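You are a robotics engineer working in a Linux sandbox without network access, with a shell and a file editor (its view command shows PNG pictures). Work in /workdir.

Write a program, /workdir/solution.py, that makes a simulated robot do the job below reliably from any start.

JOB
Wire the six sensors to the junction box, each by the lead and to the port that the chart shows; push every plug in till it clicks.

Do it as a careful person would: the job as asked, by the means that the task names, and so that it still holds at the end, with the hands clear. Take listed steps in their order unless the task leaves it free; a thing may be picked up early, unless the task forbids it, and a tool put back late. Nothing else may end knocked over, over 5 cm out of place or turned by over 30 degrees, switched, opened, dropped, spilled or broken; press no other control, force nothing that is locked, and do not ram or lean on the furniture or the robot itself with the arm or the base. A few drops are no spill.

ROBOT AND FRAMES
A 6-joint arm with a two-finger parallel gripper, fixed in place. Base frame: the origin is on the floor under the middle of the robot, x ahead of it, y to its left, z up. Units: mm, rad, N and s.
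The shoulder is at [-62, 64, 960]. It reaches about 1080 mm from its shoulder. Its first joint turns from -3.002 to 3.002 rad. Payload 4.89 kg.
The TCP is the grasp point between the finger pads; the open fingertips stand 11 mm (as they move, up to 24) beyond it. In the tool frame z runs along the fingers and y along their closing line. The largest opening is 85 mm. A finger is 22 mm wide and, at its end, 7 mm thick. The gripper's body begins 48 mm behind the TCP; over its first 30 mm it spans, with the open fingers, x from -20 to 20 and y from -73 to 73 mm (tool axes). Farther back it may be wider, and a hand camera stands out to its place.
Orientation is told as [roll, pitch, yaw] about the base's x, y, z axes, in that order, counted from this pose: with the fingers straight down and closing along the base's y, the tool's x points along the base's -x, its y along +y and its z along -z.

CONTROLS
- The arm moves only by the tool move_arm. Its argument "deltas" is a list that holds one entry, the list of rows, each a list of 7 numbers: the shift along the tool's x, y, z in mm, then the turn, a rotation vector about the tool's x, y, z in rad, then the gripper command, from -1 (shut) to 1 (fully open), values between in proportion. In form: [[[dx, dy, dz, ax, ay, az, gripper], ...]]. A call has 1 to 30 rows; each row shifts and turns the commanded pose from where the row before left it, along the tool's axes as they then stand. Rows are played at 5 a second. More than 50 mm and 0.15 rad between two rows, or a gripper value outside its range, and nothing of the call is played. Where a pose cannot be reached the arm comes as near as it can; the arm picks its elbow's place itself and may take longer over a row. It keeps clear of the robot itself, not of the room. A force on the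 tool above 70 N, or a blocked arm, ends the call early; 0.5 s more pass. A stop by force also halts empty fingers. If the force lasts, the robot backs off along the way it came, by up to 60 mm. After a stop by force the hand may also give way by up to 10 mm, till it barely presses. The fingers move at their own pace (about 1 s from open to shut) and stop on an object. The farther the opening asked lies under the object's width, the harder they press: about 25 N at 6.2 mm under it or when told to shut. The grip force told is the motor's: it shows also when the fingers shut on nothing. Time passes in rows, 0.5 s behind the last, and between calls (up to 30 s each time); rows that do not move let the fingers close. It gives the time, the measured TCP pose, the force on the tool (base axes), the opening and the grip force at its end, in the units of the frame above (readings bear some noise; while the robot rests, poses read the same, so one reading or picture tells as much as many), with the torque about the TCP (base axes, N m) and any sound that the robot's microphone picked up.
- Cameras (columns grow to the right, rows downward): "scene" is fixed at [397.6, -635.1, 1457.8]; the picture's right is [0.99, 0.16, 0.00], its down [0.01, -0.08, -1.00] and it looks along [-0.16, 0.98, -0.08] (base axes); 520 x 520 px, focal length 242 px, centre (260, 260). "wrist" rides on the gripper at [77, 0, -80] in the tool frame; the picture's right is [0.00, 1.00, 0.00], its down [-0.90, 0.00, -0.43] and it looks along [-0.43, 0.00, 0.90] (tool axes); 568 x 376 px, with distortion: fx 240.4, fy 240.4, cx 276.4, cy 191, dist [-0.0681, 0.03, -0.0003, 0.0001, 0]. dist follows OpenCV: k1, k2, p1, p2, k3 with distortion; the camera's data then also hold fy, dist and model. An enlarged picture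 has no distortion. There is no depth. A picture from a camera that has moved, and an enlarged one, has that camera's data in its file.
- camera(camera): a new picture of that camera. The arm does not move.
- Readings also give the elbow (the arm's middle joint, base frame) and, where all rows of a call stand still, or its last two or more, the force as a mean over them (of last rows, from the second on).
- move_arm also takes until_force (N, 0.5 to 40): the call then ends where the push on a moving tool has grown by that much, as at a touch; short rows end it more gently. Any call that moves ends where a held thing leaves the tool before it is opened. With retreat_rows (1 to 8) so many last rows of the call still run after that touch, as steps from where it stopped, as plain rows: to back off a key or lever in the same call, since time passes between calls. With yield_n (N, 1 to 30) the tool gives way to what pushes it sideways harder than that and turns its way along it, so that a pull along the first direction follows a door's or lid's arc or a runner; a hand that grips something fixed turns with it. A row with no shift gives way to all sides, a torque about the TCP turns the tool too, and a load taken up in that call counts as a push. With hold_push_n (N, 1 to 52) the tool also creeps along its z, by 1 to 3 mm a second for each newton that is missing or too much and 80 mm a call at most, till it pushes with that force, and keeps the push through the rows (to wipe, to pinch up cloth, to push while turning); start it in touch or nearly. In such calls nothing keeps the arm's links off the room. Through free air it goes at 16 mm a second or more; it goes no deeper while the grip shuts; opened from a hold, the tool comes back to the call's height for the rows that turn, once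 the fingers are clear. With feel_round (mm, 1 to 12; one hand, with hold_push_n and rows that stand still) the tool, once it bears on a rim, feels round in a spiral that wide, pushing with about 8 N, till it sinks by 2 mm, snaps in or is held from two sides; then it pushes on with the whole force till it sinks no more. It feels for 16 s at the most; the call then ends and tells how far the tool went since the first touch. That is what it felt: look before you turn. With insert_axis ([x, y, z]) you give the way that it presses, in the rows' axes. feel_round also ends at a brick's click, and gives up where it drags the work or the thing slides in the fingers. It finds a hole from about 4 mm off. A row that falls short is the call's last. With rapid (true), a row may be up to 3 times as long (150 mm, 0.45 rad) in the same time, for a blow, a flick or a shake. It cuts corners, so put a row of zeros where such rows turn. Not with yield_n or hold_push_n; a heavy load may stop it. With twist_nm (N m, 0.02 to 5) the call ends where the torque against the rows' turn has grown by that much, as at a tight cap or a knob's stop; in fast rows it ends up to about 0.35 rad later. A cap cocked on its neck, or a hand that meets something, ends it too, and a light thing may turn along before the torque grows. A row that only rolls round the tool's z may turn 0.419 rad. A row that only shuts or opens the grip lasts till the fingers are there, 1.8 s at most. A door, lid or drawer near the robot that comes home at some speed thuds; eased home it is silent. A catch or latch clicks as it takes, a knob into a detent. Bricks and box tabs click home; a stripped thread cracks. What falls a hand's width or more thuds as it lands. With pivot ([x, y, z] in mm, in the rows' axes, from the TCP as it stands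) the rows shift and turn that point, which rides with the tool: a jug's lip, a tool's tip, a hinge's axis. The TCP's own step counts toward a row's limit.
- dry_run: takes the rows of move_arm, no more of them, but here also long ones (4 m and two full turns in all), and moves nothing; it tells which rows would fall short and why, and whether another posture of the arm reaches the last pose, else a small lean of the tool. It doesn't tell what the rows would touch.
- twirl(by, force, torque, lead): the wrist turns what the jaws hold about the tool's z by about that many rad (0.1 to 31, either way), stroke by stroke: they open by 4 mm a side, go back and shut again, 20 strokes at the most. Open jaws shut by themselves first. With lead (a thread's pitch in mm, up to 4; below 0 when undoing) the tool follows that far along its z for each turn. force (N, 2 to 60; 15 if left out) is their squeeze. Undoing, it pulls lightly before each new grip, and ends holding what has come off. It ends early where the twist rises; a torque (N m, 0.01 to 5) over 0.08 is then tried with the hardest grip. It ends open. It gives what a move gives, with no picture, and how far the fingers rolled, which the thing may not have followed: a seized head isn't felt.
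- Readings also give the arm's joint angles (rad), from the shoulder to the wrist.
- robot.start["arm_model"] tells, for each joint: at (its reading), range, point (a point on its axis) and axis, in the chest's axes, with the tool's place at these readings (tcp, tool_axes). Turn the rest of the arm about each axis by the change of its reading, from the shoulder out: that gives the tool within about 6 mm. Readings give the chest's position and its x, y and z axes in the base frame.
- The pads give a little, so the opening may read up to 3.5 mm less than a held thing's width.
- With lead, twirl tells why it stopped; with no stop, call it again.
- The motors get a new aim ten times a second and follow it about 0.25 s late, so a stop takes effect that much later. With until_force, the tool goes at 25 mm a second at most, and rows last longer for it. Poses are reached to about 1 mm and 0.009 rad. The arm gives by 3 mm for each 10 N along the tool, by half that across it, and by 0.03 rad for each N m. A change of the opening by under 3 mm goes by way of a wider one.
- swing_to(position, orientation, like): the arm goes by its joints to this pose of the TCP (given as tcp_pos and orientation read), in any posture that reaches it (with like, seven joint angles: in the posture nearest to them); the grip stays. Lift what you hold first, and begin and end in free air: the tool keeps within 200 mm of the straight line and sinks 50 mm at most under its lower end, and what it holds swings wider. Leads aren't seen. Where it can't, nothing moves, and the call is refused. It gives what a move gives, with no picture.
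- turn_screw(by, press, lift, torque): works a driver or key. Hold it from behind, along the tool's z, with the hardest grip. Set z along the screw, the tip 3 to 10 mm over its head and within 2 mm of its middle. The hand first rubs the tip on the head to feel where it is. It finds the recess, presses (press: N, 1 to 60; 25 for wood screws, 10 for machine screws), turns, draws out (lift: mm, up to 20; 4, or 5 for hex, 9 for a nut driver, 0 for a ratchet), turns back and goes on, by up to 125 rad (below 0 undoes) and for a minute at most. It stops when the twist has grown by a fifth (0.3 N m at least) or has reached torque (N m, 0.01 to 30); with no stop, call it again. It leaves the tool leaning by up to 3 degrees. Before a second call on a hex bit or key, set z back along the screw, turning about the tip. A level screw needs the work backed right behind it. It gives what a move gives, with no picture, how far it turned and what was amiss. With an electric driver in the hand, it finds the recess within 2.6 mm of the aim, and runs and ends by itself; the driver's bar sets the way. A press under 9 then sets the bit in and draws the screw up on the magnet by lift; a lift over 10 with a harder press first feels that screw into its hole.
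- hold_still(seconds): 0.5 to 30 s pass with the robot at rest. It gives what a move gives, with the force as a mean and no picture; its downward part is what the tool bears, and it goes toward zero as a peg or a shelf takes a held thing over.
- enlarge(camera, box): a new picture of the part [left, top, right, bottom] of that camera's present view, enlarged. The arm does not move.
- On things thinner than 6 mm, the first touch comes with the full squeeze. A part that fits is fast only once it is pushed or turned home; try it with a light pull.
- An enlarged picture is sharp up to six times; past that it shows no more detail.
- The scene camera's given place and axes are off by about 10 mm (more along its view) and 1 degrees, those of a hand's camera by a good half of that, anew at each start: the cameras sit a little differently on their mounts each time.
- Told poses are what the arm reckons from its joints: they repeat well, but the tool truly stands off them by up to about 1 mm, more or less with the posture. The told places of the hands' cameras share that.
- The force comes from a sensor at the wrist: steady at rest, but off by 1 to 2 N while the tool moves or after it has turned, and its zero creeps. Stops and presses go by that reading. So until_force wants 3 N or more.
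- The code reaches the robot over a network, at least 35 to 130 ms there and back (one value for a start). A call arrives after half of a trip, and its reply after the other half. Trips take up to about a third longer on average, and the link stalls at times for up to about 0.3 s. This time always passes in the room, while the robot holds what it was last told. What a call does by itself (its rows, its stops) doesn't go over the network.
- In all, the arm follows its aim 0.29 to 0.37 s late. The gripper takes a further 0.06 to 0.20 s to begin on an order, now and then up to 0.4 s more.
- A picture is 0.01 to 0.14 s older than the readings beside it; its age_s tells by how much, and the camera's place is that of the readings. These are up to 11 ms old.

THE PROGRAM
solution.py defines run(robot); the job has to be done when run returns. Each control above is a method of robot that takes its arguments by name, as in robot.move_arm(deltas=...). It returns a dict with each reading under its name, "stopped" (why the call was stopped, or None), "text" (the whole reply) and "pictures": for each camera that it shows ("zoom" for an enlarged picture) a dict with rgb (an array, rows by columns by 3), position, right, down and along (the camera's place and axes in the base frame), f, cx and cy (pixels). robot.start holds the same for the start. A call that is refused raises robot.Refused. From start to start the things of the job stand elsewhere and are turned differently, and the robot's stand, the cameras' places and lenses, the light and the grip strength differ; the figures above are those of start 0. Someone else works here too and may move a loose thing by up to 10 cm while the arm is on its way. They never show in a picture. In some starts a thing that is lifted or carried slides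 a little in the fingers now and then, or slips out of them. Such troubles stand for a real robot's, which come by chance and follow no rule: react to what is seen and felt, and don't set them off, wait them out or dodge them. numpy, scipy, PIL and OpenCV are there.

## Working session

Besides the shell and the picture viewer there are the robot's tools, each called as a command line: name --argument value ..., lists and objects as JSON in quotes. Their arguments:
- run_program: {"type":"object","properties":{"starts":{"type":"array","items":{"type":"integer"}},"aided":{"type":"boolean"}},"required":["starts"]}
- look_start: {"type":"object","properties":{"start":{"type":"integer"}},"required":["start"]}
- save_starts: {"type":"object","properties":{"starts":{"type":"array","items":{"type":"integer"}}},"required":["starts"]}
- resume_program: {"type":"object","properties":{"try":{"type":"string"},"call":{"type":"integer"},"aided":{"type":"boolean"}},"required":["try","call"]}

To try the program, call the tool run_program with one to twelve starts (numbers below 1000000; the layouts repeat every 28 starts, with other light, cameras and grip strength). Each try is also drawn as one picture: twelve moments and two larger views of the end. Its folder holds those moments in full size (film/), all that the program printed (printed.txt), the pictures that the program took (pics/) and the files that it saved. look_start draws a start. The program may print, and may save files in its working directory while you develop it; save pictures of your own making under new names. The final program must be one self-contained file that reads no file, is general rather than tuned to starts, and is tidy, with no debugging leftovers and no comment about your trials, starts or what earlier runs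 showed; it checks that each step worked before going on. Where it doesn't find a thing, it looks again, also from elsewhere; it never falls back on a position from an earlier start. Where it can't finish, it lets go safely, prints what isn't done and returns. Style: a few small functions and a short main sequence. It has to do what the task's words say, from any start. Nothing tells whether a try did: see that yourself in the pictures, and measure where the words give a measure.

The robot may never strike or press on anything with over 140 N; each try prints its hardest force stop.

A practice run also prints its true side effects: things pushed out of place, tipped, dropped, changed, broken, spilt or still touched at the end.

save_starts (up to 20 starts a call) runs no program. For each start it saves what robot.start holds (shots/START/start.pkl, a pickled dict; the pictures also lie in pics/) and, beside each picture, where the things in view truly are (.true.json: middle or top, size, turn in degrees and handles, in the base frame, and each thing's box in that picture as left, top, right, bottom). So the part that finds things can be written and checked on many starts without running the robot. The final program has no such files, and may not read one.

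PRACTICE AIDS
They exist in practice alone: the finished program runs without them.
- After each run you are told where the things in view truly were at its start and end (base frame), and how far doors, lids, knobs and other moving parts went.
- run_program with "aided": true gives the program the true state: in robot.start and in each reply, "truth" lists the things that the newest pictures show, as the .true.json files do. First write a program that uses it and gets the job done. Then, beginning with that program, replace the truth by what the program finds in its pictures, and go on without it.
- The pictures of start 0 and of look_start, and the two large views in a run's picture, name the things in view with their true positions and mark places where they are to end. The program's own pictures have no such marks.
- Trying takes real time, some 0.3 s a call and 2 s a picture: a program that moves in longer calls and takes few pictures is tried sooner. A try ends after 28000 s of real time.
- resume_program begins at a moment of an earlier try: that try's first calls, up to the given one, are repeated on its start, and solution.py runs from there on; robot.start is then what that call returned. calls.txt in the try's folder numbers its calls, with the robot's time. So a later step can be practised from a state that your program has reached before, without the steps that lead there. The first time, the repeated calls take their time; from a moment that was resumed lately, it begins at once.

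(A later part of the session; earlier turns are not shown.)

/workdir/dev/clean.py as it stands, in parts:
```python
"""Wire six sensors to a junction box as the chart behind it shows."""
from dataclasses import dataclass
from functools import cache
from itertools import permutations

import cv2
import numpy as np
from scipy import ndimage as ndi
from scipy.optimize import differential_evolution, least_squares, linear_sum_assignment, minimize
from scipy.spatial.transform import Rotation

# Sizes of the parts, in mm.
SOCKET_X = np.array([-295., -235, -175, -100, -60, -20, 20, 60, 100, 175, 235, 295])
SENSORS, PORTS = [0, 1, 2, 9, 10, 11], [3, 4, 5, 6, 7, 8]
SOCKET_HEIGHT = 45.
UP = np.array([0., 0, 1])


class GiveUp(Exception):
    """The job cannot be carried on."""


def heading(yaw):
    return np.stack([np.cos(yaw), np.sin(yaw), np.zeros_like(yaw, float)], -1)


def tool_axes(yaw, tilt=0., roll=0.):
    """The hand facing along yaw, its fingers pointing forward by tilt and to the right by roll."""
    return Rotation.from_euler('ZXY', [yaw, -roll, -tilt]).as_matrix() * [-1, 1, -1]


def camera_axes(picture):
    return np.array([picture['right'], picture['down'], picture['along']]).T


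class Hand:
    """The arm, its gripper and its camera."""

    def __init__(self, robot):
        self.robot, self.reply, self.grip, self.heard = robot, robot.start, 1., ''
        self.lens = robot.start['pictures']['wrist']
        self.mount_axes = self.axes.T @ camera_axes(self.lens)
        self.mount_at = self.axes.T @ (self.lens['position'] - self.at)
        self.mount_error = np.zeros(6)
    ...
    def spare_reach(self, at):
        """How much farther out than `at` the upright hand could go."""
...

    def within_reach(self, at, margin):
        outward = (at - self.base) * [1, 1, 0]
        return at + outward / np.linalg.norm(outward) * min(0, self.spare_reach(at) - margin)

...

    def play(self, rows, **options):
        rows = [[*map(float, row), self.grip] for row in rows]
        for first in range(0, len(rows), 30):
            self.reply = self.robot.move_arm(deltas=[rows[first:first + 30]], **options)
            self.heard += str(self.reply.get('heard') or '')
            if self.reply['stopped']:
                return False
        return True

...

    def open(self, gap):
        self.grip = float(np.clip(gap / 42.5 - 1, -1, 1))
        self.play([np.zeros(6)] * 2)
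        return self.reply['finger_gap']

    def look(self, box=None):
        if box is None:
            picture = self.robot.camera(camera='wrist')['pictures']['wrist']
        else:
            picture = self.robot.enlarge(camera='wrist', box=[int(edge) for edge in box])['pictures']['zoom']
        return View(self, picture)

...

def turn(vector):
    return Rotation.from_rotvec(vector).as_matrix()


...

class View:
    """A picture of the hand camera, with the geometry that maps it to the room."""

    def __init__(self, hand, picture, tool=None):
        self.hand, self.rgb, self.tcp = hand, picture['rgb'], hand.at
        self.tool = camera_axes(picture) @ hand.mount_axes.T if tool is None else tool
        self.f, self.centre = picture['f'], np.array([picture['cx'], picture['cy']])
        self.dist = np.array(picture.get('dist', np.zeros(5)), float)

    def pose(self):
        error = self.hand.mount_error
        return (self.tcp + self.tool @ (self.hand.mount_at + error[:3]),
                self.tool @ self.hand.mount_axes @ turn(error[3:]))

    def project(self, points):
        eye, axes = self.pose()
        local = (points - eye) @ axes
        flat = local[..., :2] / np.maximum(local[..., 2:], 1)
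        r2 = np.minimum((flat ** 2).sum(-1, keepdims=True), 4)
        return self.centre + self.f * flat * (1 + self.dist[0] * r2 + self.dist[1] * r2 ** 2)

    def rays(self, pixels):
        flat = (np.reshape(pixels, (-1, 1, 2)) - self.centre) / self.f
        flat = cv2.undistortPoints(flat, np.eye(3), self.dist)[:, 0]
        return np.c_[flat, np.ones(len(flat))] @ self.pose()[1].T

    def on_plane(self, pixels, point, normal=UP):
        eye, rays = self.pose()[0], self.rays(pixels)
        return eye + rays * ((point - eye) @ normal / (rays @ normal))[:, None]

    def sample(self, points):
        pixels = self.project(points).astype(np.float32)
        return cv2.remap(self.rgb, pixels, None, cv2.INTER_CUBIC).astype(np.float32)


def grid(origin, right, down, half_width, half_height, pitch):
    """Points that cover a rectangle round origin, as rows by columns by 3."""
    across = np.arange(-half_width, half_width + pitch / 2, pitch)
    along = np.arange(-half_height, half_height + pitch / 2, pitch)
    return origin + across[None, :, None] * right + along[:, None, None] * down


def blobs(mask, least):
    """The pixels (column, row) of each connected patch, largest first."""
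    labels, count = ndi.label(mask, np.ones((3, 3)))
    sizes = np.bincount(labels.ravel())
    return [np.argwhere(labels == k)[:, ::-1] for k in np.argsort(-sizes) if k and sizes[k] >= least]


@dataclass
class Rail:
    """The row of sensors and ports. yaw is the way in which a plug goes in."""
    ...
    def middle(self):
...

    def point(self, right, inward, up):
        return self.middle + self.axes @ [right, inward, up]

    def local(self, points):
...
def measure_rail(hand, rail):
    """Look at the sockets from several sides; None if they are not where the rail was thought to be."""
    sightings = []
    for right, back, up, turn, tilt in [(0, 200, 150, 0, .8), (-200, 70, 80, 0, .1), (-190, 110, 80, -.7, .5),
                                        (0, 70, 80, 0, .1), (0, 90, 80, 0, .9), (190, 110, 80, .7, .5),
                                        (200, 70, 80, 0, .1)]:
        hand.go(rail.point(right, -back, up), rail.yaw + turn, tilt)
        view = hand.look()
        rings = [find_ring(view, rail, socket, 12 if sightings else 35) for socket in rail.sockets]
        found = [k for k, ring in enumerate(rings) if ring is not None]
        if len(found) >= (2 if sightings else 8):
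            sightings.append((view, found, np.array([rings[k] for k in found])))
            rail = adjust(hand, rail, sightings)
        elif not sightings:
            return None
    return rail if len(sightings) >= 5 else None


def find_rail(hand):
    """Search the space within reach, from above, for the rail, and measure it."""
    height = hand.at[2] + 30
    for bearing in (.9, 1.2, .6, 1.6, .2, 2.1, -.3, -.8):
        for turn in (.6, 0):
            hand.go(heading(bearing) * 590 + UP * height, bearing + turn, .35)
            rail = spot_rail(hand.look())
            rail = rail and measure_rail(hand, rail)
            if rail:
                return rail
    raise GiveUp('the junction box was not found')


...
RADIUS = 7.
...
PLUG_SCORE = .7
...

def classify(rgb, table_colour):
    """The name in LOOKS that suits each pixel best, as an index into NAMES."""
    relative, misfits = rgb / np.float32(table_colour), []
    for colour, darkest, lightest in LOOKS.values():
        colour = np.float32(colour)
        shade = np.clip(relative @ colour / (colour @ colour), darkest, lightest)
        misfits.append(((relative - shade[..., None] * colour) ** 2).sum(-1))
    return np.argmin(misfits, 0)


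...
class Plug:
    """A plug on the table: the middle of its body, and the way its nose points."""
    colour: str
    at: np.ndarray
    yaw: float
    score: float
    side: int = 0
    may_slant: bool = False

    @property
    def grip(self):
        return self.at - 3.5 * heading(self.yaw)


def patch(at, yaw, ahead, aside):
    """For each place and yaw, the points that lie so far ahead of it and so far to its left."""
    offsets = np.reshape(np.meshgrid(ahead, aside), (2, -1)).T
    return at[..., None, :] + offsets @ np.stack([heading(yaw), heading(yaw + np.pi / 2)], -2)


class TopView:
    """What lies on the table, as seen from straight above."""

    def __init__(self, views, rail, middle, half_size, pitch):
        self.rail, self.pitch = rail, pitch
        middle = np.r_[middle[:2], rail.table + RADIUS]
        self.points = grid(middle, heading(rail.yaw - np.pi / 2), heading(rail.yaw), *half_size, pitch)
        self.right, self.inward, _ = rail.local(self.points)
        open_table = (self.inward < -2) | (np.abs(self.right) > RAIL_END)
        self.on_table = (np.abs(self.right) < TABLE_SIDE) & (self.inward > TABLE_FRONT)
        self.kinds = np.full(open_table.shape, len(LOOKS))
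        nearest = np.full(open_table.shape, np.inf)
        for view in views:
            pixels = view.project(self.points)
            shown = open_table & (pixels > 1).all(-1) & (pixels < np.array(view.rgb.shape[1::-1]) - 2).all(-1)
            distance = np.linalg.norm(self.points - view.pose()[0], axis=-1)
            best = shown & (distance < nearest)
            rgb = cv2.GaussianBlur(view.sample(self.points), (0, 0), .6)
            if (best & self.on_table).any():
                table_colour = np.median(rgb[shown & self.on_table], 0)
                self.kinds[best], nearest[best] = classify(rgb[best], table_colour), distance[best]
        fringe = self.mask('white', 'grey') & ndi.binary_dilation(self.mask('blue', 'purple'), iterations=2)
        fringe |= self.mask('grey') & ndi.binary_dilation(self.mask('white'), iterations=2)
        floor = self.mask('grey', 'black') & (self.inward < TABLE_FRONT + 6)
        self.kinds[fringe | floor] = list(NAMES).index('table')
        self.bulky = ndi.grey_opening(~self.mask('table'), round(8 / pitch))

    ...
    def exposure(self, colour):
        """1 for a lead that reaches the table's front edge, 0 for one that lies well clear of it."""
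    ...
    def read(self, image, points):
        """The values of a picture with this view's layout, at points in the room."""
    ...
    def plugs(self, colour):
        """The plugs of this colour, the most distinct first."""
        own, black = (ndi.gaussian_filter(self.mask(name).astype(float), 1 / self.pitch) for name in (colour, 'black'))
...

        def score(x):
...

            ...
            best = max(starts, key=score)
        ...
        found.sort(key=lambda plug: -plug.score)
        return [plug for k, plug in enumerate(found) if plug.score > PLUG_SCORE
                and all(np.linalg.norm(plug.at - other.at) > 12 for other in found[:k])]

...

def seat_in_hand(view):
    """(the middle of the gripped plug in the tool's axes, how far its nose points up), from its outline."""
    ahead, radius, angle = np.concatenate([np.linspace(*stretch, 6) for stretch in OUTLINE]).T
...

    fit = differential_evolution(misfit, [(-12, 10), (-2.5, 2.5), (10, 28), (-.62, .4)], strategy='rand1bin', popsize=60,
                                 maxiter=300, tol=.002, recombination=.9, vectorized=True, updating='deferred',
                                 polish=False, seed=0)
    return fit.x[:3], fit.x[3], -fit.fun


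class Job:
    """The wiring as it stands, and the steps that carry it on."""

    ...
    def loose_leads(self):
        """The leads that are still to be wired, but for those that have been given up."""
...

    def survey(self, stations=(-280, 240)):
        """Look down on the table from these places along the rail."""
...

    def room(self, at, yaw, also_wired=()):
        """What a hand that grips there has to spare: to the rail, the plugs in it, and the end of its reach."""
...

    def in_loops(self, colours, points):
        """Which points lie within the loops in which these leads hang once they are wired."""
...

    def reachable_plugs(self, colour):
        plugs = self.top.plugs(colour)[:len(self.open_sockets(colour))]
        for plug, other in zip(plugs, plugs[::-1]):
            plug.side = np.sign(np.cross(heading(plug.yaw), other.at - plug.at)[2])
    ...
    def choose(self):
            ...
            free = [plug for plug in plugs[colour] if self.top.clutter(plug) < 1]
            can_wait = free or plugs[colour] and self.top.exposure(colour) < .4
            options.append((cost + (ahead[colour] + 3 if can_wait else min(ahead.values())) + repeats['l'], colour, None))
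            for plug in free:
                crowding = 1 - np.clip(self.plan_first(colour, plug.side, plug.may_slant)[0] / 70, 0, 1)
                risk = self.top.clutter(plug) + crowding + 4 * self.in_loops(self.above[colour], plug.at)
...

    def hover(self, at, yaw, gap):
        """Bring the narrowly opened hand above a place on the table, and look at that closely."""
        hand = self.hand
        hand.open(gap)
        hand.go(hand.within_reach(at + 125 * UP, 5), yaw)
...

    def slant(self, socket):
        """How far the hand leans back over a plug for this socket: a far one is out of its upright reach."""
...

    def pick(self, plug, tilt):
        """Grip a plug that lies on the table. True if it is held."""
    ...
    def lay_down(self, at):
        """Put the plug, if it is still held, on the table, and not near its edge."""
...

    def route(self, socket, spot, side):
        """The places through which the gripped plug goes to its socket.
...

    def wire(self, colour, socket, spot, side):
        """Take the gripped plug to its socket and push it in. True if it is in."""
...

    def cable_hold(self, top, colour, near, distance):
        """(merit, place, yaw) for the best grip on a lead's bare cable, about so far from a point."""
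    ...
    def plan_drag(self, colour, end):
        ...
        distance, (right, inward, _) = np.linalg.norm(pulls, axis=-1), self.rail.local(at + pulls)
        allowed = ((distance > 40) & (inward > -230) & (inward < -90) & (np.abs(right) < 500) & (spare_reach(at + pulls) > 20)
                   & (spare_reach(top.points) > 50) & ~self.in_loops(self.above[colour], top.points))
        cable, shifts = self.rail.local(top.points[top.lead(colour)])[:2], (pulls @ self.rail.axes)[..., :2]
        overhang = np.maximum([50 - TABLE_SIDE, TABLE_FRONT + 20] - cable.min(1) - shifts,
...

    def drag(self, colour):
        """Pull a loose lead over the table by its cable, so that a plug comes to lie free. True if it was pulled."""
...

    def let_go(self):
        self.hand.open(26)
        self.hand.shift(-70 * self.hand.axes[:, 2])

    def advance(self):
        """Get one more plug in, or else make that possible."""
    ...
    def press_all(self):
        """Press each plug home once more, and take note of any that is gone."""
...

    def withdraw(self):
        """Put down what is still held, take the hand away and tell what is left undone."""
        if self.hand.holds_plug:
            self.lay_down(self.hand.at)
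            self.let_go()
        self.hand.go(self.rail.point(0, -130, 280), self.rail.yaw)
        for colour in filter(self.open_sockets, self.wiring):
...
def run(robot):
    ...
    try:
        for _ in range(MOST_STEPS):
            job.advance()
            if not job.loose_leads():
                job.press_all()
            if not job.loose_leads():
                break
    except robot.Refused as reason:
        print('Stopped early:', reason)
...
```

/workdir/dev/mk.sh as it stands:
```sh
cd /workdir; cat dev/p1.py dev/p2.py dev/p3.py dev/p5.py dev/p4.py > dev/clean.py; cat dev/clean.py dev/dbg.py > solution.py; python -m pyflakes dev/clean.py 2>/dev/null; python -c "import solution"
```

```bash
cd /workdir && cp dev/clean.py dev/v11.py && python - <<'E'
p1, p2, p3, p4, p5 = (open(f'dev/p{k}.py').read() for k in range(1, 6))
def sub(s, a, b, n=1):
    assert s.count(a) == n, (s.count(a), a)
    return s.replace(a, b)
def rule(t): return '# ' + (t + ' ').ljust(118, '-') + '\n'

# ---- head and constants
head = '''"""Wire six sensors to a junction box as the chart behind it shows.

The hand camera measures the rail of sockets and reads the chart. Then, plug by plug, the table is surveyed, the
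freest plug is picked up, lined up with its socket by sight and pushed in till it clicks. Lengths are in mm.
"""
from dataclasses import dataclass
from functools import cache
from itertools import permutations

import cv2
import numpy as np
from scipy import ndimage as ndi
from scipy.optimize import differential_evolution, least_squares, linear_sum_assignment, minimize
from scipy.spatial.transform import Rotation

UP = np.array([0., 0, 1])

# The sizes of the bench, from the middle of the row of sockets.
SOCKET_X = np.array([-295., -235, -175, -100, -60, -20, 20, 60, 100, 175, 235, 295])
SENSORS, PORTS = [0, 1, 2, 9, 10, 11], [3, 4, 5, 6, 7, 8]
SOCKET_HEIGHT, RAIL_END, TABLE_SIDE, TABLE_FRONT = 45., 370, 590, -288

# A plug's radius, and its outline from above and behind: stretches between two (ahead, radius, angle from the top).
PLUG_RADIUS = 7.
OUTLINE = [((17, 7, -.9), (17, 7, .9)), ((-17.4, 4.7, -1), (-17.4, 4.7, 1)), ((-27.5, 2.4, -.8), (-27.5, 2.4, .8))] + [
    ((ahead, radius, side * angle), (to_ahead, to_radius, side * to_angle)) for side in (-1, 1)
    for ahead, radius, angle, to_ahead, to_radius, to_angle in
    [(-11, 6.95, 1.57, -15, 6.95, 1.57), (-16.2, 6.85, 1.8, -16.2, 6.85, 2.2), (-21, 3.95, 1.57, -27, 3, 1.57)]]

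# How things on the table look: red, green and blue over the table's own, and their darkest and lightest shade.
LOOKS = {
    'red': ((1.08, .45, .49), .45, 1.3), 'yellow': ((1.22, 1.13, .35), .45, 1.2),
    'blue': ((.37, .59, 1.23), .45, 1.3), 'green': ((.37, .86, .65), .45, 1.3),
    'purple': ((.7, .49, 1.15), .45, 1.3), 'white': ((1.28, 1.37, 1.56), .7, 1.2),
    'orange': ((1.2, .5, .2), .4, 1.3), 'grey': ((1.28, 1.37, 1.56), .33, .7),
    'black': ((1.28, 1.37, 1.56), 0, .33), 'table': ((1, 1, 1), .5, 1.25),
}
NAMES = np.array([*LOOKS, 'unseen'])
CHART_HUES = {'red': 178, 'yellow': 25, 'green': 72, 'blue': 110, 'purple': 137}

HANG = 480.  # a lead that is held this high hangs clear of the table
DESCENT = (0, 0), (0, .2), (.4, .35), (.75, .6), (1, 1)  # its way from there to the socket: shares across and down
BARRED = 1000  # the cost of a place that must not be chosen
MOST_TRIES, MOST_STEPS = 10, 60  # for one plug, and for the whole job


class GiveUp(Exception):
    """The job cannot be carried on."""


'''
def cut(s, start, end):
    i = s.index(start); j = s.index(end, i) if end else len(s)
    return s[i:j], s[:i] + s[j:]

body = p1[p1.index('def heading'):]
turnwrap, body = cut(body, 'def turn(vector)', 'class View')
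grid_, body = cut(body, 'def grid(', '@dataclass\nclass Rail')
geo, body = cut(body, 'def heading', 'class Hand')
robot, rail = cut(body, 'class Hand', '@dataclass\nclass Rail')
table = p2[p2.index('def classify'):]
patch_, table = cut(table, 'def patch(', 'class TopView')
chart = p3.lstrip('\n')
seat = p5[p5.index('def seat_in_hand'):]
job = p4.lstrip('\n')

grid_ = sub(grid_, 'labels, count = ndi.label(mask, np.ones((3, 3)))', 'labels = ndi.label(mask, np.ones((3, 3)))[0]')
g, b = cut(grid_, 'def grid(', 'def blobs')
geo = turnwrap + geo + g + patch_ + b

robot = sub(robot, "    def within_reach(self, at, margin):\n", '    def within_reach(self, at, margin):\n        """The place, drawn towards the robot as far as is needed to leave this margin."""\n')
robot = sub(robot, "    def play(self, rows, **options):\n", '    def play(self, rows, **options):\n        """Play rows of shifts and turns with the present grip. False if they were stopped."""\n')
robot = sub(robot, "    def open(self, gap):\n", '    def set_gap(self, gap):\n        """Open or shut the fingers. The gap that they reach."""\n')
robot = sub(robot, "    def look(self, box=None):\n", '    def look(self, box=None):\n        """A picture of the hand camera, or an enlarged part of it."""\n')
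robot = sub(robot, "    def pose(self):\n", '    def pose(self):\n        """The camera\'s place and axes, with its seat on the hand corrected."""\n')
robot = sub(robot, "    def project(self, points):\n", '    def project(self, points):\n        """The pixels at which points in the room show."""\n')
robot = sub(robot, '''    def rays(self, pixels):
        flat = (np.reshape(pixels, (-1, 1, 2)) - self.centre) / self.f
        flat = cv2.undistortPoints(flat, np.eye(3), self.dist)[:, 0]
        return np.c_[flat, np.ones(len(flat))] @ self.pose()[1].T

    def on_plane(self, pixels, point, normal=UP):
        eye, rays = self.pose()[0], self.rays(pixels)
''', '''    def on_plane(self, pixels, point, normal=UP):
        """The points of a plane that show at these pixels."""
        flat = (np.reshape(pixels, (-1, 1, 2)) - self.centre) / self.f
        flat = cv2.undistortPoints(flat, np.eye(3), self.dist)[:, 0]
        eye, axes = self.pose()
        rays = np.c_[flat, np.ones(len(flat))] @ axes.T
''')
robot = sub(robot, "    def sample(self, points):\n", '    def sample(self, points):\n        """The colours that show at a grid of points in the room."""\n')

rail = sub(rail, "for right, back, up, turn, tilt in [(0, 200, 150, 0, .8), (-200, 70, 80, 0, .1), (-190, 110, 80, -.7, .5),\n                                        (0, 70, 80, 0, .1), (0, 90, 80, 0, .9), (190, 110, 80, .7, .5),\n                                        (200, 70, 80, 0, .1)]:",
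 "for right, back, up, swing, tilt in [(0, 200, 150, 0, .8), (-200, 70, 80, 0, .1), (-190, 110, 80, -.7, .5),\n                                         (0, 70, 80, 0, .1), (0, 90, 80, 0, .9), (190, 110, 80, .7, .5),\n                                         (200, 70, 80, 0, .1)]:")
rail = sub(rail, 'rail.yaw + turn, tilt', 'rail.yaw + swing, tilt')
rail = sub(rail, 'for turn in (.6, 0)', 'for swing in (.6, 0)'); rail = sub(rail, 'bearing + turn', 'bearing + swing')
rail = sub(rail, "    def point(self, right, inward, up):\n", '    def point(self, right, inward, up):\n        """The point in the room that lies so from the rail\'s middle."""\n')

table = sub(table, 'rail.table + RADIUS', 'rail.table + PLUG_RADIUS')
table = sub(table, 'plug.score > PLUG_SCORE', 'plug.score > .7')
table = sub(table, "    side: int = 0\n    may_slant: bool = False\n", "    side: int = 0  # 1 if the lead's other plug lies to its left, -1 if to its right, 0 if that is not known\n    may_slant: bool = False  # whether a hand that leans back can reach it\n")
chart = chart.replace('HUES', 'CHART_HUES')
seat = sub(seat, '"""(the middle of the gripped plug in the tool\'s axes, how far its nose points up), from its outline."""',
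  '"""(the gripped plug\'s middle in the tool\'s axes, how far its nose points up, how clearly its outline shows)."""')
seat = sub(seat, seat[seat.index('    fit = differential_evolution'):seat.index('    return fit.x[:3]')],
'''    fit = differential_evolution(misfit, [(-12, 10), (-2.5, 2.5), (10, 28), (-.62, .4)], strategy='rand1bin',
                                 popsize=60, maxiter=300, tol=.002, recombination=.9, vectorized=True,
                                 updating='deferred', polish=False, seed=0)
''')

job = job.replace('hand.open(', 'hand.set_gap(')
survey, job = cut(job, '    def survey(', '    def room(')
slant, job = cut(job, '    def slant(', '    def pick(')
holds, job = cut(job, '    def cable_hold(', '    def drag(')
route, job = cut(job, '    def route(', '    def wire(')
plan, job = cut(job, 'class Job', '    def hover(')
plan = sub(plan, 'class Job:\n    """The wiring as it stands, and the steps that carry it on."""', 'class Plan:\n    """The wiring as it stands, and how it is best carried on."""')
plan = sub(plan, '    def in_loops(', slant + '    def in_loops(')
plan = sub(plan, "    def reachable_plugs(self, colour):\n", '    def reachable_plugs(self, colour):\n        """The loose plugs of a lead that the hand can get to."""\n')
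plan = sub(plan, '''            can_wait = free or plugs[colour] and self.top.exposure(colour) < .4
            options.append((cost + (ahead[colour] + 3 if can_wait else min(ahead.values())) + repeats['l'], colour, None))
''', '''            can_wait = free or plugs[colour] and self.top.exposure(colour) < .4
            loosening = ahead[colour] + 3 if can_wait else min(ahead.values())
            options.append((cost + loosening + repeats['l'], colour, None))
''')
holds = sub(holds, '''        allowed = ((distance > 40) & (inward > -230) & (inward < -90) & (np.abs(right) < 500) & (spare_reach(at + pulls) > 20)
                   & (spare_reach(top.points) > 50) & ~self.in_loops(self.above[colour], top.points))
''', '''        allowed = (distance > 40) & (inward > -230) & (inward < -90) & (np.abs(right) < 500)
        allowed &= (spare_reach(at + pulls) > 20) & (spare_reach(top.points) > 50)
        allowed &= ~self.in_loops(self.above[colour], top.points)
''')
plan = sub(plan, '    def reachable_plugs(', route + holds + '    def reachable_plugs(')
job = 'class Job(Plan):\n    """The moves that carry the plan out."""\n\n' + survey + job
job = sub(job, '''        if self.hand.holds_plug:
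            self.lay_down(self.hand.at)
            self.let_go()
        self.hand.go''', '''        self.lay_down(self.hand.at)
        self.let_go()
        self.hand.go''')
job = sub(job, "    def let_go(self):\n", '    def let_go(self):\n        """Open the fingers a little and draw them back."""\n')
job = sub(job, '    def withdraw(self):', '''    def wire_all(self):
        """Go on until every lead is wired and checked, or given up."""
        for _ in range(MOST_STEPS):
            self.advance()
            if not self.loose_leads():
                self.press_all()
            if not self.loose_leads():
                return

    def withdraw(self):''')
job = sub(job, '''        for _ in range(MOST_STEPS):
            job.advance()
            if not job.loose_leads():
                job.press_all()
            if not job.loose_leads():
                break
''', '        job.wire_all()\n')
parts = [('Geometry', geo), ('The robot', robot), ('Finding the sockets', rail), ('Reading the chart', chart), ('Finding the plugs', table.rstrip() + '\n\n\n' + seat), ('Wiring', plan.rstrip() + '\n\n\n' + job)]
out = head + '\n\n\n'.join(rule(t) + '\n' + s.strip('\n') for t, s in parts) + '\n'
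open('dev/clean.py', 'w').write(out)
E
mkdir -p dev/old && mv dev/p[1-5].py dev/old/
echo 'cd /workdir; cat dev/clean.py dev/dbg.py > solution.py; python -m pyflakes dev/clean.py 2>/dev/null; python -c "import solution"' > dev/mk.sh
sh dev/mk.sh; awk 'length > 120 {print FILENAME": "FNR": "length}' dev/clean.py; wc -l dev/clean.py; grep -n "^class \|^def \|^# .*---" dev/clean.py | tr '\n' ' ' | sed 's/-\{5,\}//g' | cut -c1-2500
python dev/c11.py 024_start90:16 025_start62:52 2>&1 | tail -8
```

```text
952 dev/clean.py
47:class GiveUp(Exception): 51:# Geometry  53:def turn(vector): 57:def wrap(angle): 61:def heading(yaw): 65:def tool_axes(yaw, tilt=0., roll=0.): 70:def camera_axes(picture): 74:def grid(origin, right, down, half_width, half_height, pitch): 81:def patch(at, yaw, ahead, aside): 87:def blobs(mask, least): 94:# The robot  96:class Hand: 199:class View: 236:# Finding the sockets  239:class Rail: 269:def spot_rail(view): 289:def find_ring(view, rail, socket, reach): 304:def adjust(hand, rail, sightings): 320:def measure_rail(hand, rail): 338:def find_rail(hand): 351:# Reading the chart  353:def glyph(rgb): 369:def socket_labels(views, rail): 379:def chart_bars(view, rail): 399:def chart_rows(view, bars, labels): 420:def read_chart(hand, rail): 438:# Finding the plugs  440:def classify(rgb, table_colour): 451:class Plug: 465:class TopView: 555:def seat_in_hand(view): 577:# Wiring  579:class Plan: 742:class Job(Plan): 940:def run(robot): 
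024_start90:16 -> yellow [7, -110] | {'red': ('1.0', '', [([406, -251], 0.0), ([385, -205], 0.0)]), 'blue': ('0.7', '', [([-174, -203], 0.5), ([-183, -252], 0.0)]), 'white': ('0.5', '', [([-18, -207], 0.0), ([-20, -236], 0.0)])}
025_start62:52 -> white None | {'blue': ('0.7', 'yr', [([-183, -252], 0.0), ([-174, -206], 0.7)]), 'white': ('1.0', '', [([23, -256], 5.5), ([14, -237], 5.0)])}
```

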